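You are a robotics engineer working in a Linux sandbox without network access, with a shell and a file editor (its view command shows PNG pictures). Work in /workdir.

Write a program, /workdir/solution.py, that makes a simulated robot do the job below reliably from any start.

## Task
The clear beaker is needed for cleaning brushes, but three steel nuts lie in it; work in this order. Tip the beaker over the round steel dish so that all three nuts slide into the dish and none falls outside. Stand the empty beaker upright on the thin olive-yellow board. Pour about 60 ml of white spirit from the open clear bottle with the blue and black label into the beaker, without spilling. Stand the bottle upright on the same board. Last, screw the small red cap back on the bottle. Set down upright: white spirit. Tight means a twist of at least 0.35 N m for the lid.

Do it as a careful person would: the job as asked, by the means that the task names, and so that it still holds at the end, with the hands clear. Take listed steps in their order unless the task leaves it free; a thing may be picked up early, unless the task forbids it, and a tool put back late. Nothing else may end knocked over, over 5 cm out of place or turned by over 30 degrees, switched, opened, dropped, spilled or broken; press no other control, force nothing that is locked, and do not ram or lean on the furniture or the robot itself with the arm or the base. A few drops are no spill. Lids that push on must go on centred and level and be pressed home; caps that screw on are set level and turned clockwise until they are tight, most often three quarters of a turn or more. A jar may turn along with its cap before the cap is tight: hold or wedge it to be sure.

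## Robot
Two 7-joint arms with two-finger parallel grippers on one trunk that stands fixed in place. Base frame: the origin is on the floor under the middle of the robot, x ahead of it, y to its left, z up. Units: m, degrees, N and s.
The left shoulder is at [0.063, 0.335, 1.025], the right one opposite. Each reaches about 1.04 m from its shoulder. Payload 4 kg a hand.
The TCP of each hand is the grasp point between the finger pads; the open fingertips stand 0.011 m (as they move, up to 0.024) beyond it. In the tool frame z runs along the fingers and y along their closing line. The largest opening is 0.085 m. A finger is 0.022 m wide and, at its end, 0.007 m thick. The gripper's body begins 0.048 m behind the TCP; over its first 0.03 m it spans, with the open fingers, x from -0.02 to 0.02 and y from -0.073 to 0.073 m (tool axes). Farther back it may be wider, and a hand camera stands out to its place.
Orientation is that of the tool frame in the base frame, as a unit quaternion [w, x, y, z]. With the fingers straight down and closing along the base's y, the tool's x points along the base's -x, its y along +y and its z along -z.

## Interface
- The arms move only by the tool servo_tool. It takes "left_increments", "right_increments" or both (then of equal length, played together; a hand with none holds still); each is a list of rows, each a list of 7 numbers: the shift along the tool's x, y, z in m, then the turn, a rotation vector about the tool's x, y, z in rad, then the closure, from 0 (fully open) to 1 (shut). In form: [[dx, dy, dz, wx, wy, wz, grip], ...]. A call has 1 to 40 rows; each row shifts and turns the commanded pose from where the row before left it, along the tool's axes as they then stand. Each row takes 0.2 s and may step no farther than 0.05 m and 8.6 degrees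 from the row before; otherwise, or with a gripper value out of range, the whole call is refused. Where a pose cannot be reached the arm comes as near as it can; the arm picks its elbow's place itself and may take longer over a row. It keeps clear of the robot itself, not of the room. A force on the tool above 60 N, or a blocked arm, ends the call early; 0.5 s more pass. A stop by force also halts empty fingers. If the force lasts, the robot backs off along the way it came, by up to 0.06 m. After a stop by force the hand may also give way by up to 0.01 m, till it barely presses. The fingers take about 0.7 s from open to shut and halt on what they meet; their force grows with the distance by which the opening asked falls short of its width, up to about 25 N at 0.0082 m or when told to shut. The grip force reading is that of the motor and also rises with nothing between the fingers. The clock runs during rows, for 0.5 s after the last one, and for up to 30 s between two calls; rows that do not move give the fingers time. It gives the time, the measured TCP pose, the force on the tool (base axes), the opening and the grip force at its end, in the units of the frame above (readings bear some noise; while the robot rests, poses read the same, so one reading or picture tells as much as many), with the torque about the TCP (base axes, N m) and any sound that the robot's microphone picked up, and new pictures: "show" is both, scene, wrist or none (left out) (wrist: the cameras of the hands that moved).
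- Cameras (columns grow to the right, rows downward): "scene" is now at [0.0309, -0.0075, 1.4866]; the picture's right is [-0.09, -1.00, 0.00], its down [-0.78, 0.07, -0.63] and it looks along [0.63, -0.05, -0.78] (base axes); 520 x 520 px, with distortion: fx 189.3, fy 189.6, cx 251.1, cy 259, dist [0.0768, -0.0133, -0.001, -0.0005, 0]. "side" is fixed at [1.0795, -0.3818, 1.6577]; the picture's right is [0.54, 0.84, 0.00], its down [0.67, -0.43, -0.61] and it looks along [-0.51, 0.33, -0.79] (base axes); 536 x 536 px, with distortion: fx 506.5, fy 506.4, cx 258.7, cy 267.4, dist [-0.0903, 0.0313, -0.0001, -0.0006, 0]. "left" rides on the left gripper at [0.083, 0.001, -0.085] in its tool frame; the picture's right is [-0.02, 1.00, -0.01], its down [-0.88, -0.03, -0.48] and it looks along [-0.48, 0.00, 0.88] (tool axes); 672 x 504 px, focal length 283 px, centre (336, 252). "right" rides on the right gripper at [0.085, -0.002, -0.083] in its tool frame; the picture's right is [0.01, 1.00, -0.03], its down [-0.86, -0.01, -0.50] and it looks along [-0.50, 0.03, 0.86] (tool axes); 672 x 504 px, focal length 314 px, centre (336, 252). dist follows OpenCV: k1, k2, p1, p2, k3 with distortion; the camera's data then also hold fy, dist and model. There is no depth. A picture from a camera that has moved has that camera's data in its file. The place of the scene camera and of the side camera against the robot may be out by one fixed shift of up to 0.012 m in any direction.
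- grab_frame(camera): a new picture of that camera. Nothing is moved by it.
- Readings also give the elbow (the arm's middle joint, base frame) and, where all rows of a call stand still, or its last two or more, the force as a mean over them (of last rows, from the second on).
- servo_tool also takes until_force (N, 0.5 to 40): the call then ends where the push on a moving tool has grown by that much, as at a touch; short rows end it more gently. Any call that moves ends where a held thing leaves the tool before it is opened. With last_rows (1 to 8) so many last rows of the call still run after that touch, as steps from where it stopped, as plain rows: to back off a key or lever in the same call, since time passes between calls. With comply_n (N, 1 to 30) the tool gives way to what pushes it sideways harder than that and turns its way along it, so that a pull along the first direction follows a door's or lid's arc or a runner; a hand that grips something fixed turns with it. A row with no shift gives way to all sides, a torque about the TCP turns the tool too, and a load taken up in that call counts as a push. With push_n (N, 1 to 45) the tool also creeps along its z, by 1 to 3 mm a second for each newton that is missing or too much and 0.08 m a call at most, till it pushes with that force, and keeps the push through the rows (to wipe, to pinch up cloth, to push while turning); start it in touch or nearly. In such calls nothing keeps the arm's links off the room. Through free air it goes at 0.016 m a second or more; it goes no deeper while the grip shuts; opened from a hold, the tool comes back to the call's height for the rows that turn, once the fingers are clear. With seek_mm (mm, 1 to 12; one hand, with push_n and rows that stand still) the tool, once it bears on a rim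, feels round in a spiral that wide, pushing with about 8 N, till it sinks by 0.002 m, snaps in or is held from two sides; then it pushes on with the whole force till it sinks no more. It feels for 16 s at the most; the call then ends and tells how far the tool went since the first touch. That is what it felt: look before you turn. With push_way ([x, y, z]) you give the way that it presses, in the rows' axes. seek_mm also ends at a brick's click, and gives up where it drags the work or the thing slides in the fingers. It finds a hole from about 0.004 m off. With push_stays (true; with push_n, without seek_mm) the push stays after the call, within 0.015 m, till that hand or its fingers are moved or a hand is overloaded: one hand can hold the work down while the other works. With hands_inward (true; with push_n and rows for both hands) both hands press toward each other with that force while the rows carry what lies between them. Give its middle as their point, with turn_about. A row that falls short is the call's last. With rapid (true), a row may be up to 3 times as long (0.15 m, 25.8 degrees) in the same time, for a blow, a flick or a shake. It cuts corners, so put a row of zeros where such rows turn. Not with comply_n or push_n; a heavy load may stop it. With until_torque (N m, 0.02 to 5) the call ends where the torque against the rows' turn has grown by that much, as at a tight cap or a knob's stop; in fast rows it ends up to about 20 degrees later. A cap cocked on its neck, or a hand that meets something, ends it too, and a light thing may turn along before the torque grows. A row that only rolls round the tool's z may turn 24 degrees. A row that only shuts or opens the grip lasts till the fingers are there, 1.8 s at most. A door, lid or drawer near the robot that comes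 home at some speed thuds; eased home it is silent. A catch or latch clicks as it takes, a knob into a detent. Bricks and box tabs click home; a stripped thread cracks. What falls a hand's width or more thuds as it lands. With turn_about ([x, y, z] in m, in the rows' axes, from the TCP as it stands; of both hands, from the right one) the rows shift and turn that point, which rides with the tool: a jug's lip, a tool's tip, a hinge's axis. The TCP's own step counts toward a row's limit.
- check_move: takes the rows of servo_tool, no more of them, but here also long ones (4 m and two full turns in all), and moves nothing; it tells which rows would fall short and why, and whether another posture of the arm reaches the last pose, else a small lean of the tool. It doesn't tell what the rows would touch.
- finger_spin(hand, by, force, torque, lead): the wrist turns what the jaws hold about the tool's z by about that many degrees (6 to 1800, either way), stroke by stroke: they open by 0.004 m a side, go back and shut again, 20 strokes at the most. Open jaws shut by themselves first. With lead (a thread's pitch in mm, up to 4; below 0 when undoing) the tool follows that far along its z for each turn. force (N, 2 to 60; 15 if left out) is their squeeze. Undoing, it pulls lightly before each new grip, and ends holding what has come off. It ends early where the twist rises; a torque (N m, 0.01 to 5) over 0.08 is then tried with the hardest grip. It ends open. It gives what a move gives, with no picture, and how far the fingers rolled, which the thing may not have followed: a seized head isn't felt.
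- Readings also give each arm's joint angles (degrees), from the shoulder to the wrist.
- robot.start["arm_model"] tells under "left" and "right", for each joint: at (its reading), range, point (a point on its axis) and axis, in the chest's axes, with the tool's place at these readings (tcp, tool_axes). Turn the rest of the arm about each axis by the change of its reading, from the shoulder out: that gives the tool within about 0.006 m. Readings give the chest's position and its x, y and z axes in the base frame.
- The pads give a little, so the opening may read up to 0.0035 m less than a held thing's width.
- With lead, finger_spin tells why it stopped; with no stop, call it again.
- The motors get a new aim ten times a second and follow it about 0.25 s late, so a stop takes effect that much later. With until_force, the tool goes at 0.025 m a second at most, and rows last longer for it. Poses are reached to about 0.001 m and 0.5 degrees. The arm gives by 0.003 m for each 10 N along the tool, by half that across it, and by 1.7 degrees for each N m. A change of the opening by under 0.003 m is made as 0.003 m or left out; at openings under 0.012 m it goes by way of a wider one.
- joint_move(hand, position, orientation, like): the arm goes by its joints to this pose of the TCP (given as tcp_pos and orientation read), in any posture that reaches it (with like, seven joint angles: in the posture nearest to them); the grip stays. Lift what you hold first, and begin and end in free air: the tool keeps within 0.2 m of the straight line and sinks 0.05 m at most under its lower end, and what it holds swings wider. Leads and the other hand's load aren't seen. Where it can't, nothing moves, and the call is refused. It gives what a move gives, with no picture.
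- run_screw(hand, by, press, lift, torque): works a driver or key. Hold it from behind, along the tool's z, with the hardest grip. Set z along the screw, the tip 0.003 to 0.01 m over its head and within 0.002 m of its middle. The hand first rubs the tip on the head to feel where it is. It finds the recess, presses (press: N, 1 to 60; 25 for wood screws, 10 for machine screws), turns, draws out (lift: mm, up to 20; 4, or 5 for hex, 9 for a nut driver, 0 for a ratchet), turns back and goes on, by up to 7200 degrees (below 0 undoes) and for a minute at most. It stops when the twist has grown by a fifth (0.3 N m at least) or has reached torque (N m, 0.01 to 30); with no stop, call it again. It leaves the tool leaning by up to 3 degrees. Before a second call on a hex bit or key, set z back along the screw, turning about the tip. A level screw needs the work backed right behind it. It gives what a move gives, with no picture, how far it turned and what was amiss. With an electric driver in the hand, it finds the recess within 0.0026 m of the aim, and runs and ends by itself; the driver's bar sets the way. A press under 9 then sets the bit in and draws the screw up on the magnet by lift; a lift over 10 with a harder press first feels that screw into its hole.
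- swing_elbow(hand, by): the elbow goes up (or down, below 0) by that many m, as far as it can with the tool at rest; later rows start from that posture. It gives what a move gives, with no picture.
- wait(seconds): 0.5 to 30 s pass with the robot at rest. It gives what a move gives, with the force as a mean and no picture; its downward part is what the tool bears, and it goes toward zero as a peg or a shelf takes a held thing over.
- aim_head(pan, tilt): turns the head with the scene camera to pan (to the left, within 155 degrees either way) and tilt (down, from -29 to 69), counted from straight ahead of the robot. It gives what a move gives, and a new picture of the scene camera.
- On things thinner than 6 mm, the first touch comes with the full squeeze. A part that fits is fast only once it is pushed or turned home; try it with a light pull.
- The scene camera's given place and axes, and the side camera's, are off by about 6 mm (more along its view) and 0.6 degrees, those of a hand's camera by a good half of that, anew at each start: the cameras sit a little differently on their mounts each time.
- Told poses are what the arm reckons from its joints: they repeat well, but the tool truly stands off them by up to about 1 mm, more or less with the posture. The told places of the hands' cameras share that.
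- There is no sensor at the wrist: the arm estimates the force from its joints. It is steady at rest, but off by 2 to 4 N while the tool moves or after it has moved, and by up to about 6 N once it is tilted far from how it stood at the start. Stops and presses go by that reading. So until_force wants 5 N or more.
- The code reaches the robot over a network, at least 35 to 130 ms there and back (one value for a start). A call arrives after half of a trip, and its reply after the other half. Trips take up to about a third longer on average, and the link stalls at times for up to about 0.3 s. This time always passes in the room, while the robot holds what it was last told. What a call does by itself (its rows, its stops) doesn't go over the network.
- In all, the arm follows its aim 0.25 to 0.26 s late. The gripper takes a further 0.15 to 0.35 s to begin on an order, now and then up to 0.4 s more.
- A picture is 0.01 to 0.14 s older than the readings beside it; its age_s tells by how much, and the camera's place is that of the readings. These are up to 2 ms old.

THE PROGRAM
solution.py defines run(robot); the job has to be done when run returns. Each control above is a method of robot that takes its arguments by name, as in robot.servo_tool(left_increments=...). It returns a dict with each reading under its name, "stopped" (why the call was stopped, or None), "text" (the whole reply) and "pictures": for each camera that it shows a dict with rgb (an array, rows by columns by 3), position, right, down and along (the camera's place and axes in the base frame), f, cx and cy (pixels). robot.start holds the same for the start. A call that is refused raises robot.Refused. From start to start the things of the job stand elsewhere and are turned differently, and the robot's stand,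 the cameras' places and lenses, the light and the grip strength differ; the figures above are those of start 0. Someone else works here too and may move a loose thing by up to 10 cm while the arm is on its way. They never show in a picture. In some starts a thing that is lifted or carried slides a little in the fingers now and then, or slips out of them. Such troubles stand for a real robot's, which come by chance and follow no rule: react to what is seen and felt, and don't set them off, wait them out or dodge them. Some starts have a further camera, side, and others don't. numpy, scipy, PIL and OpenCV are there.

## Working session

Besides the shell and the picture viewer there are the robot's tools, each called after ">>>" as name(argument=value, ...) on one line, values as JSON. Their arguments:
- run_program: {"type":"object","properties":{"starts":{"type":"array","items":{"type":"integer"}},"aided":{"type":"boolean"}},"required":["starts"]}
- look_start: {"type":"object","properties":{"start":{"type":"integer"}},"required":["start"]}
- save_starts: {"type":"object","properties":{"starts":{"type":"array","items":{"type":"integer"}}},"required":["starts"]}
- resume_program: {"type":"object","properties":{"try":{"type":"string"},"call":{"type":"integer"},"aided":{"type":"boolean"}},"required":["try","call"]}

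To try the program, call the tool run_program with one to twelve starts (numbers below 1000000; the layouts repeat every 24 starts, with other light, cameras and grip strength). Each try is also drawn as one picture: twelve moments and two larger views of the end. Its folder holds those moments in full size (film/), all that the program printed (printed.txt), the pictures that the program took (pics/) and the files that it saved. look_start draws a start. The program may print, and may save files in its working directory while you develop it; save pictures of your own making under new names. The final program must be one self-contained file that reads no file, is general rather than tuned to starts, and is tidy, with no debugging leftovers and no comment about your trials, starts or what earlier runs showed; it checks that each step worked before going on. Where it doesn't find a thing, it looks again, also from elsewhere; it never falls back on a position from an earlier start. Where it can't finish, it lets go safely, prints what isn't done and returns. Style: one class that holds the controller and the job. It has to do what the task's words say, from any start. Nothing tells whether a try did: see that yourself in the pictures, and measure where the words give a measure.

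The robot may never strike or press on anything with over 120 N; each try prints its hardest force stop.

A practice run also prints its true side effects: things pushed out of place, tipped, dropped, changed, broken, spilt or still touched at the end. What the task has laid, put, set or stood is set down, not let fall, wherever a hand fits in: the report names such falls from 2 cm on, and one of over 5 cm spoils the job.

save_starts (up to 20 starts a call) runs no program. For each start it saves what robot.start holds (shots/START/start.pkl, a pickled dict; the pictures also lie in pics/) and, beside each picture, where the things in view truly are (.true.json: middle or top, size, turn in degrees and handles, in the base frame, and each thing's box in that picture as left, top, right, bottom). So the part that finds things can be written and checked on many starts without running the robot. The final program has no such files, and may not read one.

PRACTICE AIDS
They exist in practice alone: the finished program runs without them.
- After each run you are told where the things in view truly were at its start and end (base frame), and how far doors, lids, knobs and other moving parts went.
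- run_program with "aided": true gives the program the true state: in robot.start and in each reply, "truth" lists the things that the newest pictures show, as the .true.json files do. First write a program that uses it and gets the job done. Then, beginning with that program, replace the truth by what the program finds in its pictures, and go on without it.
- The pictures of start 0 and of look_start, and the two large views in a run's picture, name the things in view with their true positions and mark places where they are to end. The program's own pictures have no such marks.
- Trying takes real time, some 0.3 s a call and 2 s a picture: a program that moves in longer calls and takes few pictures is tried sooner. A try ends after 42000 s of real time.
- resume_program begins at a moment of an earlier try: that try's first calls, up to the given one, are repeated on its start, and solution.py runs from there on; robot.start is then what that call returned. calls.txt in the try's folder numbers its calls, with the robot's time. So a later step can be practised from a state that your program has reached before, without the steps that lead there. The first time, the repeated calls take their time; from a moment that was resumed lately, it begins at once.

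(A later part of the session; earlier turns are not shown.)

>>> run_program(starts=[1,6,8,9,17,19], aided=true)

```text
start 1: the program ran to its end; ended at 607 s after 302 calls; force stops 0; side effects: white spirit broken; picture: runs/021_start1/film.png
truly, at the start (base frame, m): lab beaker middle [0.733, -0.012, 0.814], turned 149.0 degrees; steel parts dish middle [0.603, 0.489, 0.788], turned 120.0 degrees; steel nut middle [0.724, 0.003, 0.774], turned 149.0 degrees; painted hardboard offcut middle [0.621, -0.056, 0.769], turned 0.0 degrees; white spirit bottle middle [0.841, -0.162, 0.888], turned -161.0 degrees
truly, at the end (base frame, m): lab beaker middle [0.624, 0.013, 0.818], turned 161.0 degrees; steel parts dish middle [0.603, 0.489, 0.788], turned 120.0 degrees; steel nut middle [0.554, 0.49, 0.784], turned -65.0 degrees; steel nut middle [0.575, 0.481, 0.784], turned -126.0 degrees; steel nut middle [0.557, 0.468, 0.784], turned 103.0 degrees; painted hardboard offcut middle [0.621, -0.056, 0.769], turned 0.0 degrees; white spirit bottle middle [0.623, -0.121, 0.892], turned 46.0 degrees; lid middle [0.623, -0.121, 1.006], turned 169.0 degrees; extractor switch middle [0.867, 0.258, 1.056], turned to -0.0 degrees (shut 0.0, open 50.0); filter door middle [0.87, 0.378, 0.968], turned to 0.0 degrees (shut 0.0, open 110.0)
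truly, parts that move: extractor switch turns from 0 (shut) to 50 (open) degrees: -0 at the start, -0 to -0 on the way, -0 at the end; filter door turns from 0 (shut) to 110 (open) degrees: 0 at the start, 0 to 0 on the way, 0 at the end; extractor fan turns from 0 (shut) to 360 (open) degrees: 0 at the start, 0 to 0 on the way, 0 at the end; dust drawer slides from 0 (shut) to 90 (open) mm: 0 at the start, 0 to 0 on the way, 0 at the end; table crank turns from 0 (shut) to 8000 (open) degrees: -0 at the start, -0 to -0 on the way, -0 at the end
MOVE beaker 14 [68. 56.  0.]
Could not tip the nuts into the dish: the beaker is not where it was
MOVE dish 39 [73.  3.  0.]
Could not tip the nuts into the dish: the dish is not where it was
Could not tip the nuts into the dish: the dish is not where it was
MOVE board 83 [-12.  47.   0.]
Could not stand the beaker on the board: the board is not where it was
MOVE bottle 114 [ 67. -21.   0.]
Could not pour 60 ml of white spirit: the bottle is not where it was
MOVE cap 188 [-96.   5.   0.]
Could not screw the cap on: the cap is not where it was
  HEARD 223 attempt/cap_bottle/close_on/squeeze/jaws/servo/servo crack
Could not screw the cap on: the bottle is not between the fingers
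 seek 257
  STOP 274 t/cap_bottle/screw_cap/twist/servo/servo 545.3 row 8 (left hand): the held thing left the tool; the commanded pose is now the measured o
  STOP 275 pt/cap_bottle/screw_cap/jaws/servo/servo 547.2 row 2 (left hand): the held thing left the tool; the commanded pose is now the measured o
  STOP 280 t/cap_bottle/screw_cap/twist/servo/servo 556.4 row 6 (left hand): the held thing left the tool; the commanded pose is now the measured o
  STOP 287 t/cap_bottle/screw_cap/twist/servo/servo 569.5 row 8 (right hand): the torque grew by the amount asked; the commanded pose is now the me
The beaker holds about 0 ml.
Not done: pour 60 ml of white spirit
calls 302 clock 607.0 real 1085

start 6: the program ran to its end; ended at 326 s after 144 calls; force stops 0; side effects: none; picture: runs/021_start6/film.png
truly, at the start (base frame, m): lab beaker middle [0.552, -0.029, 0.802], turned -3.0 degrees; steel parts dish middle [0.704, 0.332, 0.775], turned 143.0 degrees; steel nut middle [0.566, -0.037, 0.763], turned -3.0 degrees; painted hardboard offcut middle [0.658, -0.256, 0.756], turned 115.0 degrees; white spirit bottle middle [0.641, -0.438, 0.876], turned 143.0 degrees; extractor switch middle [0.84, 0.052, 1.044], turned to -0.0 degrees (shut 0.0, open 50.0)
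truly, at the end (base frame, m): lab beaker middle [0.552, -0.03, 0.802], turned -4.0 degrees; steel parts dish middle [0.704, 0.332, 0.775], turned 143.0 degrees; painted hardboard offcut middle [0.658, -0.256, 0.756], turned 115.0 degrees; white spirit bottle middle [0.641, -0.438, 0.876], turned 143.0 degrees; lid middle [0.541, -0.389, 0.765], turned -72.0 degrees; extractor switch middle [0.84, 0.052, 1.044], turned to -0.0 degrees (shut 0.0, open 50.0); filter door middle [0.863, 0.169, 0.956], turned to 0.0 degrees (shut 0.0, open 110.0); dust drawer middle [0.902, 0.159, 0.826], slid to 0.0 (shut 0.0, open 0.09); extractor fan middle [0.92, -0.014, 0.954], turned to 0.0 degrees (shut 0.0, open 360.0); drill plug middle [0.902, -0.142, 0.869], turned -94.0 degrees; extractor plug middle [0.887, -0.362, 0.869], turned -94.0 degrees
truly, parts that move: extractor switch turns from 0 (shut) to 50 (open) degrees: -0 at the start, -0 to -0 on the way, -0 at the end; filter door turns from 0 (shut) to 110 (open) degrees: 0 at the start, 0 to 0 on the way, 0 at the end; extractor fan turns from 0 (shut) to 360 (open) degrees: 0 at the start, 0 to 0 on the way, 0 at the end; dust drawer slides from 0 (shut) to 90 (open) mm: 0 at the start, 0 to 0 on the way, 0 at the end; table crank turns from 0 (shut) to 8000 (open) degrees: -0 at the start, -0 to -0 on the way, -0 at the end
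MOVE beaker 14 [70.  9.  0.]
Could not tip the nuts into the dish: the beaker is not where it was
MOVE dish 39 [-35.  -6.   0.]
Could not tip the nuts into the dish: the dish is not where it was
MOVE board 68 [ 66. -37.   0.]
Could not stand the beaker on the board: the board is not where it was
Could not recover: the board is not in sight
Could not recover: the board is not in sight
Could not recover: the board is not in sight
The beaker holds about 0 ml.
Not done: stand the beaker on the board; pour 60 ml of white spirit; stand the bottle on the board; screw the cap on; check the result
calls 144 clock 325.6 real 546

start 8: the program ran to its end; ended at 544 s after 268 calls; force stops 0; side effects: none; picture: runs/021_start8/film.png
truly, at the start (base frame, m): lab beaker middle [0.775, 0.147, 0.8], turned 175.0 degrees; steel parts dish middle [0.697, 0.49, 0.773], turned 154.0 degrees; painted hardboard offcut middle [0.65, -0.096, 0.754], turned 111.0 degrees; white spirit bottle middle [0.747, -0.312, 0.874], turned 23.0 degrees
truly, at the end (base frame, m): lab beaker middle [0.721, -0.077, 0.804], turned 163.0 degrees; steel parts dish middle [0.697, 0.49, 0.773], turned 154.0 degrees; steel nut middle [0.654, 0.496, 0.776], turned 6.0 degrees; steel nut middle [0.669, 0.502, 0.771], turned 125.0 degrees; painted hardboard offcut middle [0.65, -0.096, 0.754], turned 111.0 degrees; white spirit bottle middle [0.59, -0.123, 0.878], turned 0.0 degrees; lid middle [0.59, -0.123, 0.992], turned 116.0 degrees; filter door middle [0.888, 0.282, 0.954], turned to 0.0 degrees (shut 0.0, open 110.0); extractor switch middle [0.872, 0.164, 1.041], turned to -0.0 degrees (shut 0.0, open 50.0)
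truly, parts that move: filter door turns from 0 (shut) to 110 (open) degrees: 0 at the start, 0 to 0 on the way, 0 at the end; extractor switch turns from 0 (shut) to 50 (open) degrees: -0 at the start, -0 to -0 on the way, -0 at the end; extractor fan turns from 0 (shut) to 360 (open) degrees: 0 at the start, 0 to 0 on the way, 0 at the end; dust drawer slides from 0 (shut) to 90 (open) mm: 0 at the start, 0 to 0 on the way, 0 at the end; table crank turns from 0 (shut) to 8000 (open) degrees: -0 at the start, -0 to -0 on the way, -0 at the end; table vice screw turns from -634 (shut) to 2336 (open) degrees: 0 at the start, 0 to 0 on the way, 0 at the end
MOVE beaker 14 [ 6. 19.  0.]
Could not tip the nuts into the dish: the beaker is not where it was
MOVE dish 39 [ 25. -19.   0.]
Could not tip the nuts into the dish: the dish is not where it was
MOVE board 76 [-60. -25.   0.]
  SLID beaker 82 7 err [ 3. -1. -1.]
Could not stand the beaker on the board: the board is not where it was
MOVE bottle 114 [ 68. -15.   0.]
Could not pour 60 ml of white spirit: the bottle is not where it was
MOVE cap 191 [77. 51.  0.]
Could not screw the cap on: the cap is not where it was
The beaker holds about 0 ml.
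Not done: pour 60 ml of white spirit
calls 268 clock 544.1 real 966

start 9: the program ran to its end; ended at 351 s after 146 calls; force stops 0; side effects: none; picture: runs/021_start9/film.png
truly, at the start (base frame, m): lab beaker middle [0.611, 0.084, 0.802], turned -43.0 degrees; steel parts dish middle [0.738, 0.358, 0.775], turned 90.0 degrees; painted hardboard offcut middle [0.74, -0.139, 0.756], turned -136.0 degrees; white spirit bottle middle [0.784, -0.374, 0.876], turned 142.0 degrees
truly, at the end (base frame, m): lab beaker middle [0.61, 0.084, 0.802], turned -35.0 degrees; steel parts dish middle [0.752, 0.363, 0.775], turned 81.0 degrees; painted hardboard offcut middle [0.74, -0.139, 0.756], turned -136.0 degrees; white spirit bottle middle [0.784, -0.374, 0.876], turned 142.0 degrees; lid middle [0.608, -0.361, 0.765], turned -86.0 degrees; filter door middle [0.926, 0.198, 0.956], turned to 0.0 degrees (shut 0.0, open 110.0); extractor switch middle [0.903, 0.081, 1.043], turned to -0.0 degrees (shut 0.0, open 50.0); dust drawer middle [0.964, 0.189, 0.826], slid to 0.0 (shut 0.0, open 0.09)
truly, parts that move: extractor switch turns from 0 (shut) to 50 (open) degrees: -0 at the start, -0 to -0 on the way, -0 at the end; filter door turns from 0 (shut) to 110 (open) degrees: 0 at the start, 0 to 0 on the way, 0 at the end; dust drawer slides from 0 (shut) to 90 (open) mm: 0 at the start, 0 to 0 on the way, 0 at the end; extractor fan turns from 0 (shut) to 360 (open) degrees: 0 at the start, 0 to 0 on the way, 0 at the end; table crank turns from 0 (shut) to 8000 (open) degrees: -0 at the start, -0 to -0 on the way, -0 at the end
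MOVE beaker 14 [-24.  42.   0.]
Could not tip the nuts into the dish: the beaker is not where it was
MOVE dish 39 [64. 70.  0.]
Could not tip the nuts into the dish: the dish is not where it was
MOVE board 76 [-50. -23.   0.]
Could not stand the beaker on the board: the board is not where it was
Could not recover: the board is not in sight
Could not recover: the board is not in sight
Could not recover: the board is not in sight
The beaker holds about 0 ml.
Not done: stand the beaker on the board; pour 60 ml of white spirit; stand the bottle on the board; screw the cap on; check the result
calls 146 clock 350.9 real 564

start 17: the program ran to its end; ended at 327 s after 141 calls; force stops 0; side effects: none; picture: runs/021_start17/film.png
truly, at the start (base frame, m): lab beaker middle [0.613, 0.01, 0.811], turned -105.0 degrees; steel parts dish middle [0.695, 0.306, 0.784], turned -114.0 degrees; steel nut middle [0.628, 0.004, 0.771], turned -105.0 degrees; painted hardboard offcut middle [0.775, -0.183, 0.765], turned 162.0 degrees; white spirit bottle middle [0.798, -0.416, 0.885], turned 56.0 degrees
truly, at the end (base frame, m): lab beaker middle [0.613, 0.01, 0.811], turned -106.0 degrees; steel parts dish middle [0.695, 0.306, 0.784], turned -113.0 degrees; painted hardboard offcut middle [0.775, -0.183, 0.765], turned 162.0 degrees; white spirit bottle middle [0.798, -0.416, 0.885], turned 56.0 degrees; lid middle [0.641, -0.357, 0.774], turned -47.0 degrees; extractor switch middle [0.905, 0.095, 1.053], turned to -0.0 degrees (shut 0.0, open 50.0); filter door middle [0.923, 0.213, 0.965], turned to 0.0 degrees (shut 0.0, open 110.0)
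truly, parts that move: extractor switch turns from 0 (shut) to 50 (open) degrees: -0 at the start, -0 to -0 on the way, -0 at the end; filter door turns from 0 (shut) to 110 (open) degrees: 0 at the start, 0 to 0 on the way, 0 at the end; dust drawer slides from 0 (shut) to 90 (open) mm: 0 at the start, 0 to 0 on the way, 0 at the end; extractor fan turns from 0 (shut) to 360 (open) degrees: 0 at the start, 0 to 0 on the way, 0 at the end; table crank turns from 0 (shut) to 8000 (open) degrees: -0 at the start, -0 to -0 on the way, -0 at the end
MOVE beaker 14 [22. 18.  0.]
Could not tip the nuts into the dish: the beaker is not where it was
MOVE dish 39 [-90.  42.   0.]
Could not tip the nuts into the dish: the dish is not where it was
MOVE board 68 [ 69. -72.   0.]
Could not stand the beaker on the board: the board is not where it was
  REFUSED 88 joint_move it found no way there; nothing moved
Could not recover: the board is not in sight
  REFUSED 105 joint_move it found no way there; nothing moved
Could not recover: the board is not in sight
  REFUSED 122 joint_move it found no way there; nothing moved
Could not recover: the board is not in sight
The beaker holds about 0 ml.
Not done: stand the beaker on the board; pour 60 ml of white spirit; stand the bottle on the board; screw the cap on; check the result
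calls 141 clock 326.8 real 554

start 19: the program ran to its end; ended at 231 s after 103 calls; force stops 0; side effects: none; picture: runs/021_start19/film.png
truly, at the start (base frame, m): lab beaker middle [0.688, -0.054, 0.8], turned -96.0 degrees; steel parts dish middle [0.752, 0.307, 0.773], turned 118.0 degrees; painted hardboard offcut middle [0.71, -0.242, 0.754], turned -58.0 degrees; white spirit bottle middle [0.748, -0.459, 0.874], turned 109.0 degrees; extractor switch middle [0.886, 0.044, 1.041], turned to -0.0 degrees (shut 0.0, open 50.0)
truly, at the end (base frame, m): lab beaker middle [0.689, -0.055, 0.8], turned -97.0 degrees; steel parts dish middle [0.752, 0.307, 0.773], turned 119.0 degrees; painted hardboard offcut middle [0.71, -0.242, 0.754], turned -58.0 degrees; white spirit bottle middle [0.748, -0.459, 0.874], turned 109.0 degrees; extractor switch middle [0.886, 0.044, 1.041], turned to -0.0 degrees (shut 0.0, open 50.0); filter door middle [0.91, 0.161, 0.954], turned to 0.0 degrees (shut 0.0, open 110.0); extractor fan middle [0.966, -0.023, 0.952], turned to 0.0 degrees (shut 0.0, open 360.0); drill plug middle [0.948, -0.151, 0.867], turned -94.0 degrees; dust drawer middle [0.948, 0.151, 0.824], slid to 0.0 (shut 0.0, open 0.09); filter cartridge middle [0.968, 0.149, 0.934], turned -94.0 degrees; lid middle [0.596, -0.387, 0.763], turned -102.0 degrees
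truly, parts that move: extractor switch turns from 0 (shut) to 50 (open) degrees: -0 at the start, -0 to -0 on the way, -0 at the end; filter door turns from 0 (shut) to 110 (open) degrees: 0 at the start, 0 to 0 on the way, 0 at the end; dust drawer slides from 0 (shut) to 90 (open) mm: 0 at the start, 0 to 0 on the way, 0 at the end; extractor fan turns from 0 (shut) to 360 (open) degrees: 0 at the start, 0 to 0 on the way, 0 at the end; table crank turns from 0 (shut) to 8000 (open) degrees: -0 at the start, -0 to -0 on the way, -0 at the end
MOVE beaker 14 [-71.  69.   0.]
Could not tip the nuts into the dish: the beaker is not where it was
MOVE dish 39 [ 20. -45.   0.]
Could not tip the nuts into the dish: the dish is not where it was
MOVE board 68 [-57. -55.   0.]
Could not stand the beaker on the board: the board is not where it was
  REFUSED 81 joint_move it found no way there; nothing moved
  REACH 82 <genexpr>/attempt/recover/find_missing/look_around/travel/swing_to/move/servo/servo right hand out of reach, approached as far as the arm can row 10 (row 10: the arm would meet the other arm; short by 0
Could not recover: the right arm cannot reach far enough
  REFUSED 86 joint_move it found no way there; nothing moved
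  REACH 87 <genexpr>/attempt/recover/find_missing/look_around/travel/swing_to/move/servo/servo right hand out of reach, approached as far as the arm can row 10 (row 10: the arm would meet the other arm; short by 0
Could not recover: the right arm cannot reach far enough
  REFUSED 91 joint_move it found no way there; nothing moved
  REACH 92 <genexpr>/attempt/recover/find_missing/look_around/travel/swing_to/move/servo/servo right hand out of reach, approached as far as the arm can row 10 (row 10: the arm would meet the other arm; short by 0
Could not recover: the right arm cannot reach far enough
The beaker holds about 0 ml.
Not done: stand the beaker on the board; pour 60 ml of white spirit; stand the bottle on the board; screw the cap on; check the result
calls 103 clock 230.8 real 359
```

```bash
cd /workdir && wc -l src/*.py && ls dev && ls | head -50
```

```text
  178 src/a_head.py
   49 src/b_img.py
  283 src/c_ctrl.py
  345 src/d_see.py
  440 src/e_job.py
 1295 total
build.sh
cur.py
data.py
dry.py
e1.py
e2.py
e3.py
e4.py
e5.py
e6.py
e7.py
ed.py
geo.py
lg.py
lib.py
m1.py
mont.py
state.py
summ.py
summ2.py
t10.py
t2.py
t3.py
t4.py
t5.py
t6.py
t7.py
t8.py
t9.py
t_back.py
t_brd.py
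t_c2.py
t_cal.py
t_cap.py
t_col.py
t_dim.py
t_dish.py
t_fing.py
t_g.py
t_gb.py
t_gc.py
t_glob.py
t_gn.py
t_gv.py
t_hand.py
t_kin.py
t_lie.py
t_neck.py
t_neck2.py
t_neck3.py
t_neck4.py
t_nut.py
t_q.py
t_tip.py
t_trk.py
wrap.py
wrap_stub.py
x1.py
x_flip.py
x_mis.py
dev
pics
runs
shots
solution.py
src
start0
```

```bash
cd /workdir && cat src/a_head.py src/b_img.py src/c_ctrl.py
```

```text
"""Empty a beaker into a dish, fill it with 60 ml of white spirit and cap the bottle.

The left hand handles the beaker, watches the pour and steadies the bottle; the right hand
pours and screws the cap on. All places come from the two hand cameras. Lengths are in metres,
angles in degrees. A pose is a 4 x 4 matrix in the base frame; a thing's own frame lies in the
middle of its foot, with z along its axis.
"""
import time
from itertools import combinations, product
from types import SimpleNamespace

import cv2
import numpy as np
from scipy.ndimage import gaussian_filter1d
from scipy.optimize import least_squares
from scipy.spatial.transform import Rotation, Slerp

HANDS = ("left", "right")
OTHER = {"left": "right", "right": "left"}
UP = np.array([0.0, 0.0, 1.0])

RADIUS = {"beaker": 0.0355, "dish": 0.074, "bottle": 0.038, "cap": 0.0175}
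HEIGHT = {"beaker": 0.095, "dish": 0.042, "bottle": 0.243, "cap": 0.022}
BOARD_SIZE = (0.113, 0.24, 0.004)
MOUTH = {"beaker": 0.035, "bottle": 0.0125}
CAP_SEAT = 0.227

JAW_SPAN = 0.085
STAND_OFF = 0.07
CARRY_HEIGHT = 0.032

DOSE = 60
ML_PER_METRE = 3330
AFTERFLOW_TIME = 0.9

# Where each hand looks at the bench from: (place, yaw, pitch). It rests at the first.
LOOKOUTS = {
    "right": [((0.50, -0.33, 1.10), 0, 50), ((0.50, -0.10, 1.08), 25, 35),
              ((0.53, -0.12, 1.10), -15, 60)],
    "left": [((0.50, 0.36, 1.08), 0, 50), ((0.52, 0.10, 1.05), -35, 35),
             ((0.55, 0.16, 1.04), 10, 60)]}
# Grasps from the side: (height over the foot, pitch), the best first.
BEAKER_GRASPS = [(0.053, 20), (0.058, 30)]
BOTTLE_GRASPS = [(0.10, 12), (0.11, 22)]
STEADYING_GRASPS = [(0.085, 12), (0.11, 15), (0.125, 25)]
# Grasps on the cap: (pitch, turn of one stroke).
CAP_GRASPS = [(90, 160), (75, 120), (60, 90), (50, 80), (45, 70), (40, 60)]
# Tipping: (tilt, height of the lip over the receiver's foot, lip short of its middle).
TIP_STAGES = np.array([
    (0, 0.128, 0.11), (30, 0.113, 0.06), (60, 0.092, 0.03), (75, 0.08, 0.022), (90, 0.069, 0.02),
    (100, 0.058, 0.02), (110, 0.05, 0.02), (122, 0.047, 0.02)])
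POUR_STAGES = np.array([
    (0, 0.272, 0.11), (30, 0.255, 0.05), (50, 0.197, 0.02), (60, 0.165, 0.013),
    (70, 0.132, 0.009), (78, 0.117, 0.008), (86, 0.113, 0.008), (100, 0.112, 0.008)])

# Circles by which the things are recognised: (colour, where it lies, radius, height).
RINGS = {"beaker": [("dark", "on", 0.0347, 0.0942)],
         "nut": [("dark", "beside", 0.0045, 0.011), ("dark", "beside", 0.0095, 0.011)],
         "dish": [("dark", "beside", 0.0745, 0.042)],
         "bottle": [("dark", "above", 0.0376, 0.022), ("blue", "below", 0.0376, 0.14)],
         "neck": [("red", "on", 0.0154, 0.2212), ("dark", "on", 0.0125, 0.2425)],
         "cap": [("red", "above", 0.0167, 0.001), ("red", "below", 0.016, 0.0205)]}
CONTRAST = {"dark": 0.2, "blue": 0.25, "red": 0.7, "olive": 0.5}
# Edges of an open finger's pad in the tool frame, each with the brighter side to its right.
PAD_EDGES = np.array([
    [(11, 43.9, -24), (11, 43.9, 7)], [(11, 49, -2), (11, 49, -24)],
    [(11, 48.2, -26), (11, 44.7, -26)], [(-11, 42.5, 7), (-11, 42.5, -18)],
    [(7, 42.5, 11.3), (-7, 42.5, 11.3)]]) / 1000
# Spheres (x, y, z, radius) round the wrist, knuckles, fingers and cameras, in the tool frame.
HAND_SPHERES = np.array(
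    [[0, 0, z, 0.044] for z in (-0.11, -0.15, -0.19, -0.23, -0.27)]
    + [[0, 0, -0.31, 0.055], [0.088, 0, -0.093, 0.025], [-0.048, 0, -0.095, 0.026]]
    + [[x, side * y, z, r] for side in (-1, 1) for x, y, z, r in (
        (0, 0.053, -0.068, 0.023), (0, 0.055, -0.04, 0.021), (0, 0.047, -0.018, 0.012),
        (0, 0.045, 0.002, 0.011), (0.065, 0.028, -0.15, 0.022))])
# The same for the things that are carried, in their own frames.
LOAD_SPHERES = {
    name: np.array([[(r - 0.004) * np.cos(a), (r - 0.004) * np.sin(a), z, 0.004]
                    for z, r in rings for a in np.arange(12) * np.pi / 6])
    for name, rings in {
        "beaker": [(z, 0.037) for z in (0.004, 0.026, 0.048, 0.07, 0.091)],
        "bottle": [(0.004, 0.038), (0.05, 0.038), (0.1, 0.038), (0.155, 0.038), (0.18, 0.029),
                   (0.2, 0.02), (0.222, 0.0175), (0.239, 0.014)],
        "cap": [(0.004, 0.0175)]}.items()}


def unit(vector):
    return vector / np.linalg.norm(vector, axis=-1, keepdims=True)


def heading(angle):
    """Level unit vector(s) at this azimuth."""
    angle = np.radians(angle)
    return np.stack([np.cos(angle), np.sin(angle), np.zeros_like(angle)], axis=-1)


def ring(radius, height):
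    return radius * heading(np.arange(0, 360, 7.5)) + height * UP


def azimuth(vector):
    return np.degrees(np.arctan2(vector[..., 1], vector[..., 0]))


def turn(axis, angle):
    return Rotation.from_rotvec(np.multiply.outer(angle, axis), degrees=True).as_matrix()


def frame(position, rotation=np.eye(3)):
    pose = np.tile(np.eye(4), np.shape(position)[:-1] + (1, 1))
    pose[..., :3, :3], pose[..., :3, 3] = rotation, position
    return pose


def shifted(pose, shift):
    return frame(shift) @ pose


def turned(pose, point, axis, angle):
    """The pose after a turn about an axis through a point."""
    return frame(point, turn(axis, angle)) @ frame(-point) @ pose


def aim(yaw, pitch):
    """Tool orientation with the camera on top, pointing to yaw and down by pitch."""
    level = np.array([[0.0, 0.0, 1.0], [0.0, -1.0, 0.0], [1.0, 0.0, 0.0]])
    return turn(UP, yaw) @ turn([0, 1, 0], pitch) @ level


def pointing(pose):
    """The yaw of a tool whose jaws close level."""
    return azimuth(pose[:3, 1]) + 90


def backed(pose, distance, rise=0.0):
    """The pose drawn back level from where the fingers point, and raised."""
    return shifted(pose, rise * UP - distance * heading(pointing(pose)))


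def carried(pose, points):
    """Points given in the frame(s) of a pose, in the base frame."""
    return points @ np.swapaxes(pose[..., :3, :3], -1, -2) + pose[..., None, :3, 3]


def gap(first, second):
    """Distance and angle between two poses."""
    cosine = (np.sum(first[:3, :3] * second[:3, :3]) - 1) / 2
    return (np.linalg.norm(first[:3, 3] - second[:3, 3]),
            np.degrees(np.arccos(np.clip(cosine, -1, 1))))


def mileage(way, step, swing):
    """Steps of at most this length and angle that it takes to get to each pose of a way."""
    legs = [max(np.max(np.divide(gap(a, b), (step, swing))), 1e-6) for a, b in zip(way, way[1:])]
    return np.concatenate([[0.0], np.cumsum(legs)])


def between(way, marks, at):
    """Poses interpolated along a way whose own poses lie at the given marks."""
    way, at = np.asarray(way), np.clip(at, marks[0], marks[-1])
    poses = np.tile(np.eye(4), (len(at), 1, 1))
    poses[:, :3, :3] = Slerp(marks, Rotation.from_matrix(way[:, :3, :3]))(at).as_matrix()
    for axis in range(3):
        poses[:, axis, 3] = np.interp(at, marks, way[:, axis, 3])
    return poses


def dense(way):
    marks = mileage(way, 0.015, 8)
    return between(way, marks, np.linspace(0, marks[-1], int(marks[-1]) + 2))


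def cheapest(plans):
    """The choice with the least cost among (cost, choice) pairs."""
    cost, choice = min(plans, key=lambda plan: plan[0])
    if cost > 60:
        raise RuntimeError("there is no room for the arm")
    return choice


def blurred(image, sigma):
    return cv2.GaussianBlur(image, (0, 0), sigma)


def ramp(value, low, high):
    return np.clip((value - low) / (high - low), 0, 1)


def tint(rgb, colour):
    """How well each pixel of a picture, scaled to the bench's colour, matches a colour."""
    red, green, blue = np.moveaxis(np.log(blurred(rgb, 0.8) + 0.05), -1, 0)
    if colour == "red":
        return ramp(red - green, 0.3, 0.8)
    if colour == "blue":
        return ramp(blue - red, 0.2, 1.5)
    if colour == "green":
        return ramp(green - red, 0.25, 0.55) * (green > blue)
    if colour == "olive":
        return ramp(green - blue - 1.5 * np.maximum(np.abs(red - green) - 0.1, 0), 0.05, 0.3)
    return -(red + green) / 2


def lattice(xs, ys, z):
    return np.stack(np.broadcast_arrays(xs[:, None], ys[None, :], z), axis=-1)


def lookup(image, pixels):
    """An image's values at an array of pixels; nan outside the picture."""
    table = np.clip(pixels, -9, 9999).astype(np.float32).reshape(len(pixels), -1, 2)
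    values = cv2.remap(image, table, None, cv2.INTER_LINEAR, borderValue=(np.nan,) * 4)
    return values.reshape(pixels.shape[:-1] + image.shape[2:])


def search(score, spans, steps):
    """The offsets within these spans that score best, and their score, by ever finer grids.

    The score is given the offsets and the grid's coarseness, which falls from one toward zero.
    """
    counts = np.ceil(np.divide(spans, steps))
    grid = np.multiply(steps, list(product(*(np.arange(-count, count + 1) for count in counts))))
    around = np.multiply(steps, list(product((-1, 0, 1), repeat=len(steps))))
    for level, kept in enumerate((24, 12, 6, 3, 2, 2, 1, 1, 1, 1)):
        parts = np.array_split(grid, len(grid) // 1000 + 1)
        scores = np.concatenate([score(part, 0.7**level) for part in parts])
        best = grid[np.argsort(-scores)[:kept]]
        grid = (best[:, None] + 0.7 ** (level + 1) * around).reshape(-1, len(steps))
    return best[0], scores.max()


class Job:
    """The arms' controller, the perception and the steps of the job.

    A thing that isn't found raises LookupError, a move or grip that fails RuntimeError.
    """

    def __init__(self, robot):
        self.robot = robot
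        self.now = robot.start
        model = robot.start["arm_model"]
        joints = np.array(model["left"]["point"] + [model["left"]["tcp"]])
        self.links = np.linalg.norm(np.diff(joints[1::2], axis=0), axis=1)
        chest = np.array(robot.start["chest position"])
        self.shoulder = {hand: chest + model[hand]["point"][1] for hand in HANDS}
        self.sense = {hand: -np.sign(model[hand]["axis"][0][2]) for hand in HANDS}
        self.goal = {hand: self.pose(hand) for hand in HANDS}
        self.opening = dict.fromkeys(HANDS, JAW_SPAN)
        self.load = dict.fromkeys(HANDS)
        self.mount_error = {hand: np.eye(4) for hand in HANDS}
        self.first_views = [self.view(hand, robot.start["pictures"][hand]) for hand in HANDS]
        self.white = {}
        self.outline = {name: [(colour, side, ring(*size)) for colour, side, *size in rings]
                        for name, rings in RINGS.items()}
        self.bench = None
        self.back = None
        self.board = None
        self.at = {}
        self.missing = None
        self.amount = 0.0
        self.cap_home = None
        self.cap_pose = None
        self.stroke = None
        self.cap_grip = None

    # ---------------------------------------------------------------- controller

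    def pose(self, hand):
        w, x, y, z = self.now[f"{hand}_orientation"]
        return frame(self.now[f"{hand}_tcp_pos"], Rotation.from_quat([x, y, z, w]).as_matrix())

    def rows(self, hand, poses):
        """Rows of servo_tool that lead from the commanded pose through these poses."""
        poses = np.concatenate([[self.goal[hand]], poses])
        steps = np.linalg.inv(poses[:-1]) @ poses[1:]
        closure = np.full(len(steps), np.clip(1 - self.opening[hand] / JAW_SPAN, 0, 1))
        turns = Rotation.from_matrix(steps[:, :3, :3]).as_rotvec()
        return np.column_stack([steps[:, :3, 3], turns, closure]).tolist()

    def servo(self, hand, poses, **options):
        """One call with a row for each pose. Tells whether it ran to its end."""
        options[f"{hand}_increments"] = self.rows(hand, poses)
        self.now = self.robot.servo_tool(**options)
        short = any("out of reach" in key for key in self.now)
        self.goal[hand] = self.pose(hand) if short or self.now["stopped"] else poses[-1]
        if short and gap(self.goal[hand], poses[-1])[0] > 0.008:
            raise RuntimeError(f"the {hand} arm cannot reach far enough")
        return not self.now["stopped"]

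    def move(self, hand, way, step=0.025, swing=6.0):
        """Follow a way through free air, starting and stopping gently."""
        way = [self.goal[hand], *way]
        marks = mileage(way, step, swing)
        ends = np.linspace(0, marks[-1], int(marks[-1] // 38) + 2)
        for begin, end in zip(ends, ends[1:]):
            count = int(np.ceil(end - begin)) + 2
            rank = np.arange(1, count + 1)
            progress = np.cumsum(np.minimum(3, np.minimum(rank, rank[::-1])))
            at = begin + (end - begin) * progress / progress[-1]
            if not self.servo(hand, between(way, marks, at)):
                raise RuntimeError(self.now["stopped"])

    def swing_to(self, hand, pose):
        """Go to a pose by the joints, which also unwinds the arm."""
        x, y, z, w = Rotation.from_matrix(pose[:3, :3]).as_quat().tolist()
        try:
            self.now = self.robot.joint_move(
                hand=hand, position=pose[:3, 3].tolist(), orientation=[w, x, y, z],
                like=self.posture(hand, pose[None])[0][0].tolist())
        except self.robot.Refused:
            if self.back and self.cost(hand, dense([self.goal[hand], pose]), self.load[hand]) > 10:
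                raise
            self.move(hand, [pose])
        self.goal[hand] = self.pose(hand) if self.now["stopped"] else pose
        if self.now["stopped"]:
            raise RuntimeError(self.now["stopped"])

    def lower(self, hand, depth, force=6.0):
        """Go down until something bears the hand or its load. Tells whether something did."""
        drops = np.arange(0.002, depth + 0.001, 0.002)
        poses = [shifted(self.goal[hand], -drop * UP) for drop in drops]
        return not self.servo(hand, poses, until_force=force)

    def jaws(self, hand, opening):
        """Ask for an opening; gives the opening and the grip force once they have settled."""
        self.opening[hand] = opening
        for _ in range(2):
            self.servo(hand, [self.goal[hand]] * 2)
        return self.now[f"{hand}_grip_width"], self.now[f"{hand}_grip_force"]

    def squeeze(self, hand, force):
        """Close on the thin-walled bottle in small steps, to about this grip force."""
        size = 2 * RADIUS["bottle"]
        width, felt = self.jaws(hand, min(self.opening[hand], size - 0.0075))
        while felt < force - 2.5 and width > size - 0.0095:
            more = np.clip((force - felt) / 2000, 0.0031, 0.005)
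            width, felt = self.jaws(hand, self.opening[hand] - more)
        if felt < 6:
            raise RuntimeError("the bottle is not between the fingers")

    def pinch(self, hand, name):
        width, felt = self.jaws(hand, 0.0)
        if abs(width - 2 * RADIUS[name]) > 0.005 or felt < 6:
            raise RuntimeError(f"the {name} is not between the fingers")

    # ---------------------------------------------------------------- planning

    def posture(self, hand, poses):
        """Elbow-up joint angles along these poses, and the wrist's distance from the shoulder."""
        upper, fore, tool = self.links
        wrist = poses[:, :3, 3] - tool * poses[:, :3, 2] - self.shoulder[hand]
        reach = np.linalg.norm(wrist, axis=1)
        bend = np.arccos(np.clip((reach**2 - upper**2 - fore**2) / (2 * upper * fore), -1, 1))
        lean = (np.arccos(wrist[:, 2] / reach)
                - np.arctan2(fore * np.sin(bend), upper + fore * np.cos(bend)))
        pan = np.radians(azimuth(wrist))
        forearm = Rotation.from_euler("ZYZ", np.c_[pan, lean + bend, np.full(len(pan), np.pi)])
        rest = forearm.inv().as_matrix() @ poses[:, :3, :3]
        side = -1 if rest[0, 0, 2] < rest[0, 2, 0] else 1
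        roll = np.arctan2(side * rest[:, 1, 2], side * rest[:, 0, 2])
        flex = -side * np.arccos(np.clip(rest[:, 2, 2], -1, 1))
        spin = np.arctan2(side * rest[:, 2, 1], -side * rest[:, 2, 0])
        sense = self.sense[hand]
        joints = np.c_[-sense * pan, lean, 0 * pan, bend, sense * roll, flex, sense * spin]
        return np.degrees(joints), reach

    def forward(self, hand, joints):
        """Tool poses for rows of joint angles, good to about two centimetres."""
        sense = self.sense[hand]
        joints = joints * [-sense, 1, sense, 1, sense, 1, sense]
        rotation, position = Rotation.identity(), self.shoulder[hand]
        for index, length in enumerate(self.links):
            rotation *= Rotation.from_euler("ZY", joints[:, 2 * index:2 * index + 2], degrees=True)
            position = position + rotation.apply(length * UP)
        rotation *= Rotation.from_euler("Z", joints[:, 6:] + 180, degrees=True)
        return np.array([frame(*pair) for pair in zip(position, rotation.as_matrix())])

    def body(self, hand, load):
        """Spheres round a hand and its load, in the tool frame."""
        spheres = HAND_SPHERES.copy()
        if load is None:
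            return spheres
        own = LOAD_SPHERES[load.name]
        return np.vstack([spheres, np.c_[carried(load.seat, own[:, :3]), own[:, 3]]])

    def crowding(self, hand, poses, load=None, ignore=(), floor=0.016):
        """How far the hand and its load come too near to things, at the worst of these poses."""
        spheres = self.body(hand, load)
        points, radii = carried(poses, spheres[:, :3]), spheres[:, 3]
        height = points[..., 2] - radii - self.bench
        normal, limit = self.back
        lacks = [floor - height[:, :len(HAND_SPHERES)].min(), 0.005 - height.min(),
                 0.02 - (limit - points @ normal - radii).min()]
        for name, foot in self.at.items():
            if name not in ignore:
                out = np.linalg.norm(points[..., :2] - foot[:2], axis=-1) - RADIUS[name]
                over = points[..., 2] - foot[2] - HEIGHT[name]
                distance = (np.hypot(np.maximum(out, 0), np.maximum(over, 0))
                            + np.minimum(np.maximum(out, over), 0))
                lacks.append(0.02 - (distance - radii).min())
        others = self.body(OTHER[hand], self.load[OTHER[hand]])
        centres = carried(self.goal[OTHER[hand]], others[:, :3])
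        apart = np.linalg.norm(points[:, :, None] - centres, axis=-1)
        lacks.append(0.03 - (apart - radii[:, None] - others[:, 3]).min())
        return np.sum((np.maximum(lacks, 0) / 0.01) ** 2)

    def strain(self, hand, poses):
        """How near the arm comes to its joints' ends or to a straight wrist at these poses."""
        joints, reach = self.posture(hand, poses)
        roll, flex, spin = np.abs(np.unwrap(joints[:, 4:].T, period=360))
        lacks = [(0.29 - reach.min()) / 0.015, (reach.max() - 0.69) / 0.015,
                 (flex.max() - 103) / 5, (32 - flex.min()) / 12,
                 (roll.max() - 125) / 20, (spin.max() - 140) / 10]
        return np.sum(np.maximum(lacks, 0) ** 2)

    def cost(self, hand, way, load=None, **allowances):
        poses = np.asarray(way)
        return self.strain(hand, poses) + self.crowding(hand, poses, load, **allowances)

    def bearing(self, hand, point):
        return azimuth(point - self.shoulder[hand])

    def travel(self, hand, pose):
        """Go to a pose by the joints, rising first and coming down last as far as is needed."""
        start, load = self.goal[hand], self.load[hand]
        now = np.array(self.now[f"{hand}_joint angles"])

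        def price(rises):
            first, last = shifted(start, rises[0] * UP), shifted(pose, rises[1] * UP)
            arc = self.forward(hand, np.linspace(now, self.posture(hand, last[None])[0][0], 16))
            arc[:, :3, 3] += np.linspace((first - arc[0])[:3, 3], (last - arc[-1])[:3, 3], 16)
            ends = sum(self.cost(hand, dense(leg), load) for leg in ([start, first], [last, pose]))
            return ends + 2 * sum(rises) + 2 * self.crowding(hand, arc, load)

        before, after = min(product((0, 0.05, 0.12, 0.2, 0.3), repeat=2), key=price)
        if before:
            self.move(hand, [shifted(start, before * UP)])
        self.swing_to(hand, shifted(pose, after * UP))
        if after:
            self.move(hand, [pose])

    def route(self, hand, start, end):
        """The best way for carrying the hand's load upright between two poses."""
        outward = heading(self.bearing(hand, (start + end)[:3, 3] / 2))
        share = np.linspace(0, 1, 13)
        plans = []
        for rise, bulge in product((0, 0.02, 0.05, 0.11), (0, 0.04, -0.04, 0.09, -0.09, -0.14)):
            middle = between([start, end], [0, 1], share)
            middle[:, :3, 3] += bulge * np.sin(np.pi * share)[:, None] * outward
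            if rise:
                floor = min(start[2, 3], end[2, 3]) + rise
                middle[:, 2, 3] = np.maximum(middle[:, 2, 3], floor)
            way = [start, *middle, end]
            price = self.cost(hand, dense(way), self.load[hand]) + 6 * rise + 2 * abs(bulge)
            plans.append((price, way))
        return cheapest(plans)

    def side_grasp(self, hand, name, foot, styles):
        """The best grasp from the side on a thing, among these (height, pitch) styles."""
        plans = []
        for (rank, (height, pitch)), skew in product(enumerate(styles), range(-60, 61, 10)):
            grasp = frame(foot + height * UP, aim(self.bearing(hand, foot) + skew, pitch))
            way = [grasp, backed(grasp, STAND_OFF / 2), backed(grasp, STAND_OFF),
                   self.overlook(grasp)]
            price = self.cost(hand, way, ignore=[name]) + (skew / 60) ** 2 + 0.3 * rank
            plans.append((price, grasp))
        return cheapest(plans)

    @staticmethod
    def overlook(grasp):
        """A pose behind and above a side grasp, from which the camera sees the whole thing."""
        pose = backed(grasp, STAND_OFF + 0.03, 0.11)
        return turned(pose, pose[:3, 3], pose[:3, 1], -12)

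    def upright(self, hand, foot, yaw):
        """Tool pose that holds the load upright on this spot, the fingers pointing to yaw."""
        tool = np.linalg.inv(self.load[hand].seat)
        return frame(foot, turn(UP, yaw - pointing(tool))) @ tool

    def tilted(self, hand, target, stage, side, yaw):
        """Tool pose that holds the load tilted toward a target, the fingers pointing to yaw.

        The stage is the tilt, the lip's height over the target and how far short of it the
        lip stays. The load leans to the azimuth side, counted from the fingers.
        """
        tilt, height, short = stage
        name, tool = self.load[hand].name, np.linalg.inv(self.load[hand].seat)
        lip = HEIGHT[name] * UP + MOUTH[name] * heading(0)
        tool = frame(-lip, turn(UP, -pointing(tool) - side)) @ tool
        tool = frame(-short * heading(0), turn([0, 1, 0], tilt)) @ tool
        return frame(target + height * UP, turn(UP, yaw - azimuth(tool[:3, 2]))) @ tool

    def tipping(self, hand, name, stages, sides):
        """The best (side, yaw) for tipping the hand's load over a thing."""
        target, plans = self.at[name], []
        for (rank, side), skew in product(enumerate(sides), range(-50, 51, 10)):
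            style = side, self.bearing(hand, target) + skew
            way = np.array([self.tilted(hand, target, stage, *style) for stage in stages])
            price = self.cost(hand, way, self.load[hand], ignore=[name]) + self.crowding(hand, way)
            plans.append((price + (skew / 60) ** 2 + 0.2 * rank, style, way))
        for _, style, way in sorted(plans, key=lambda plan: plan[0])[:12]:
            if self.reachable(hand, way):
                return style
        raise RuntimeError(f"the arm cannot tip its load over the {name}")

    def reachable(self, hand, way):
        """Ask the robot whether the arm can follow a way from where it is."""
        way = [self.goal[hand], *way]
        marks = mileage(way, 0.03, 10)
        rows = self.rows(hand, between(way, marks, np.linspace(0, marks[-1], 41)[1:]))
        reply = self.robot.check_move(**{f"{hand}_increments": rows})
        return not any("would fall short" in key for key in reply)
```

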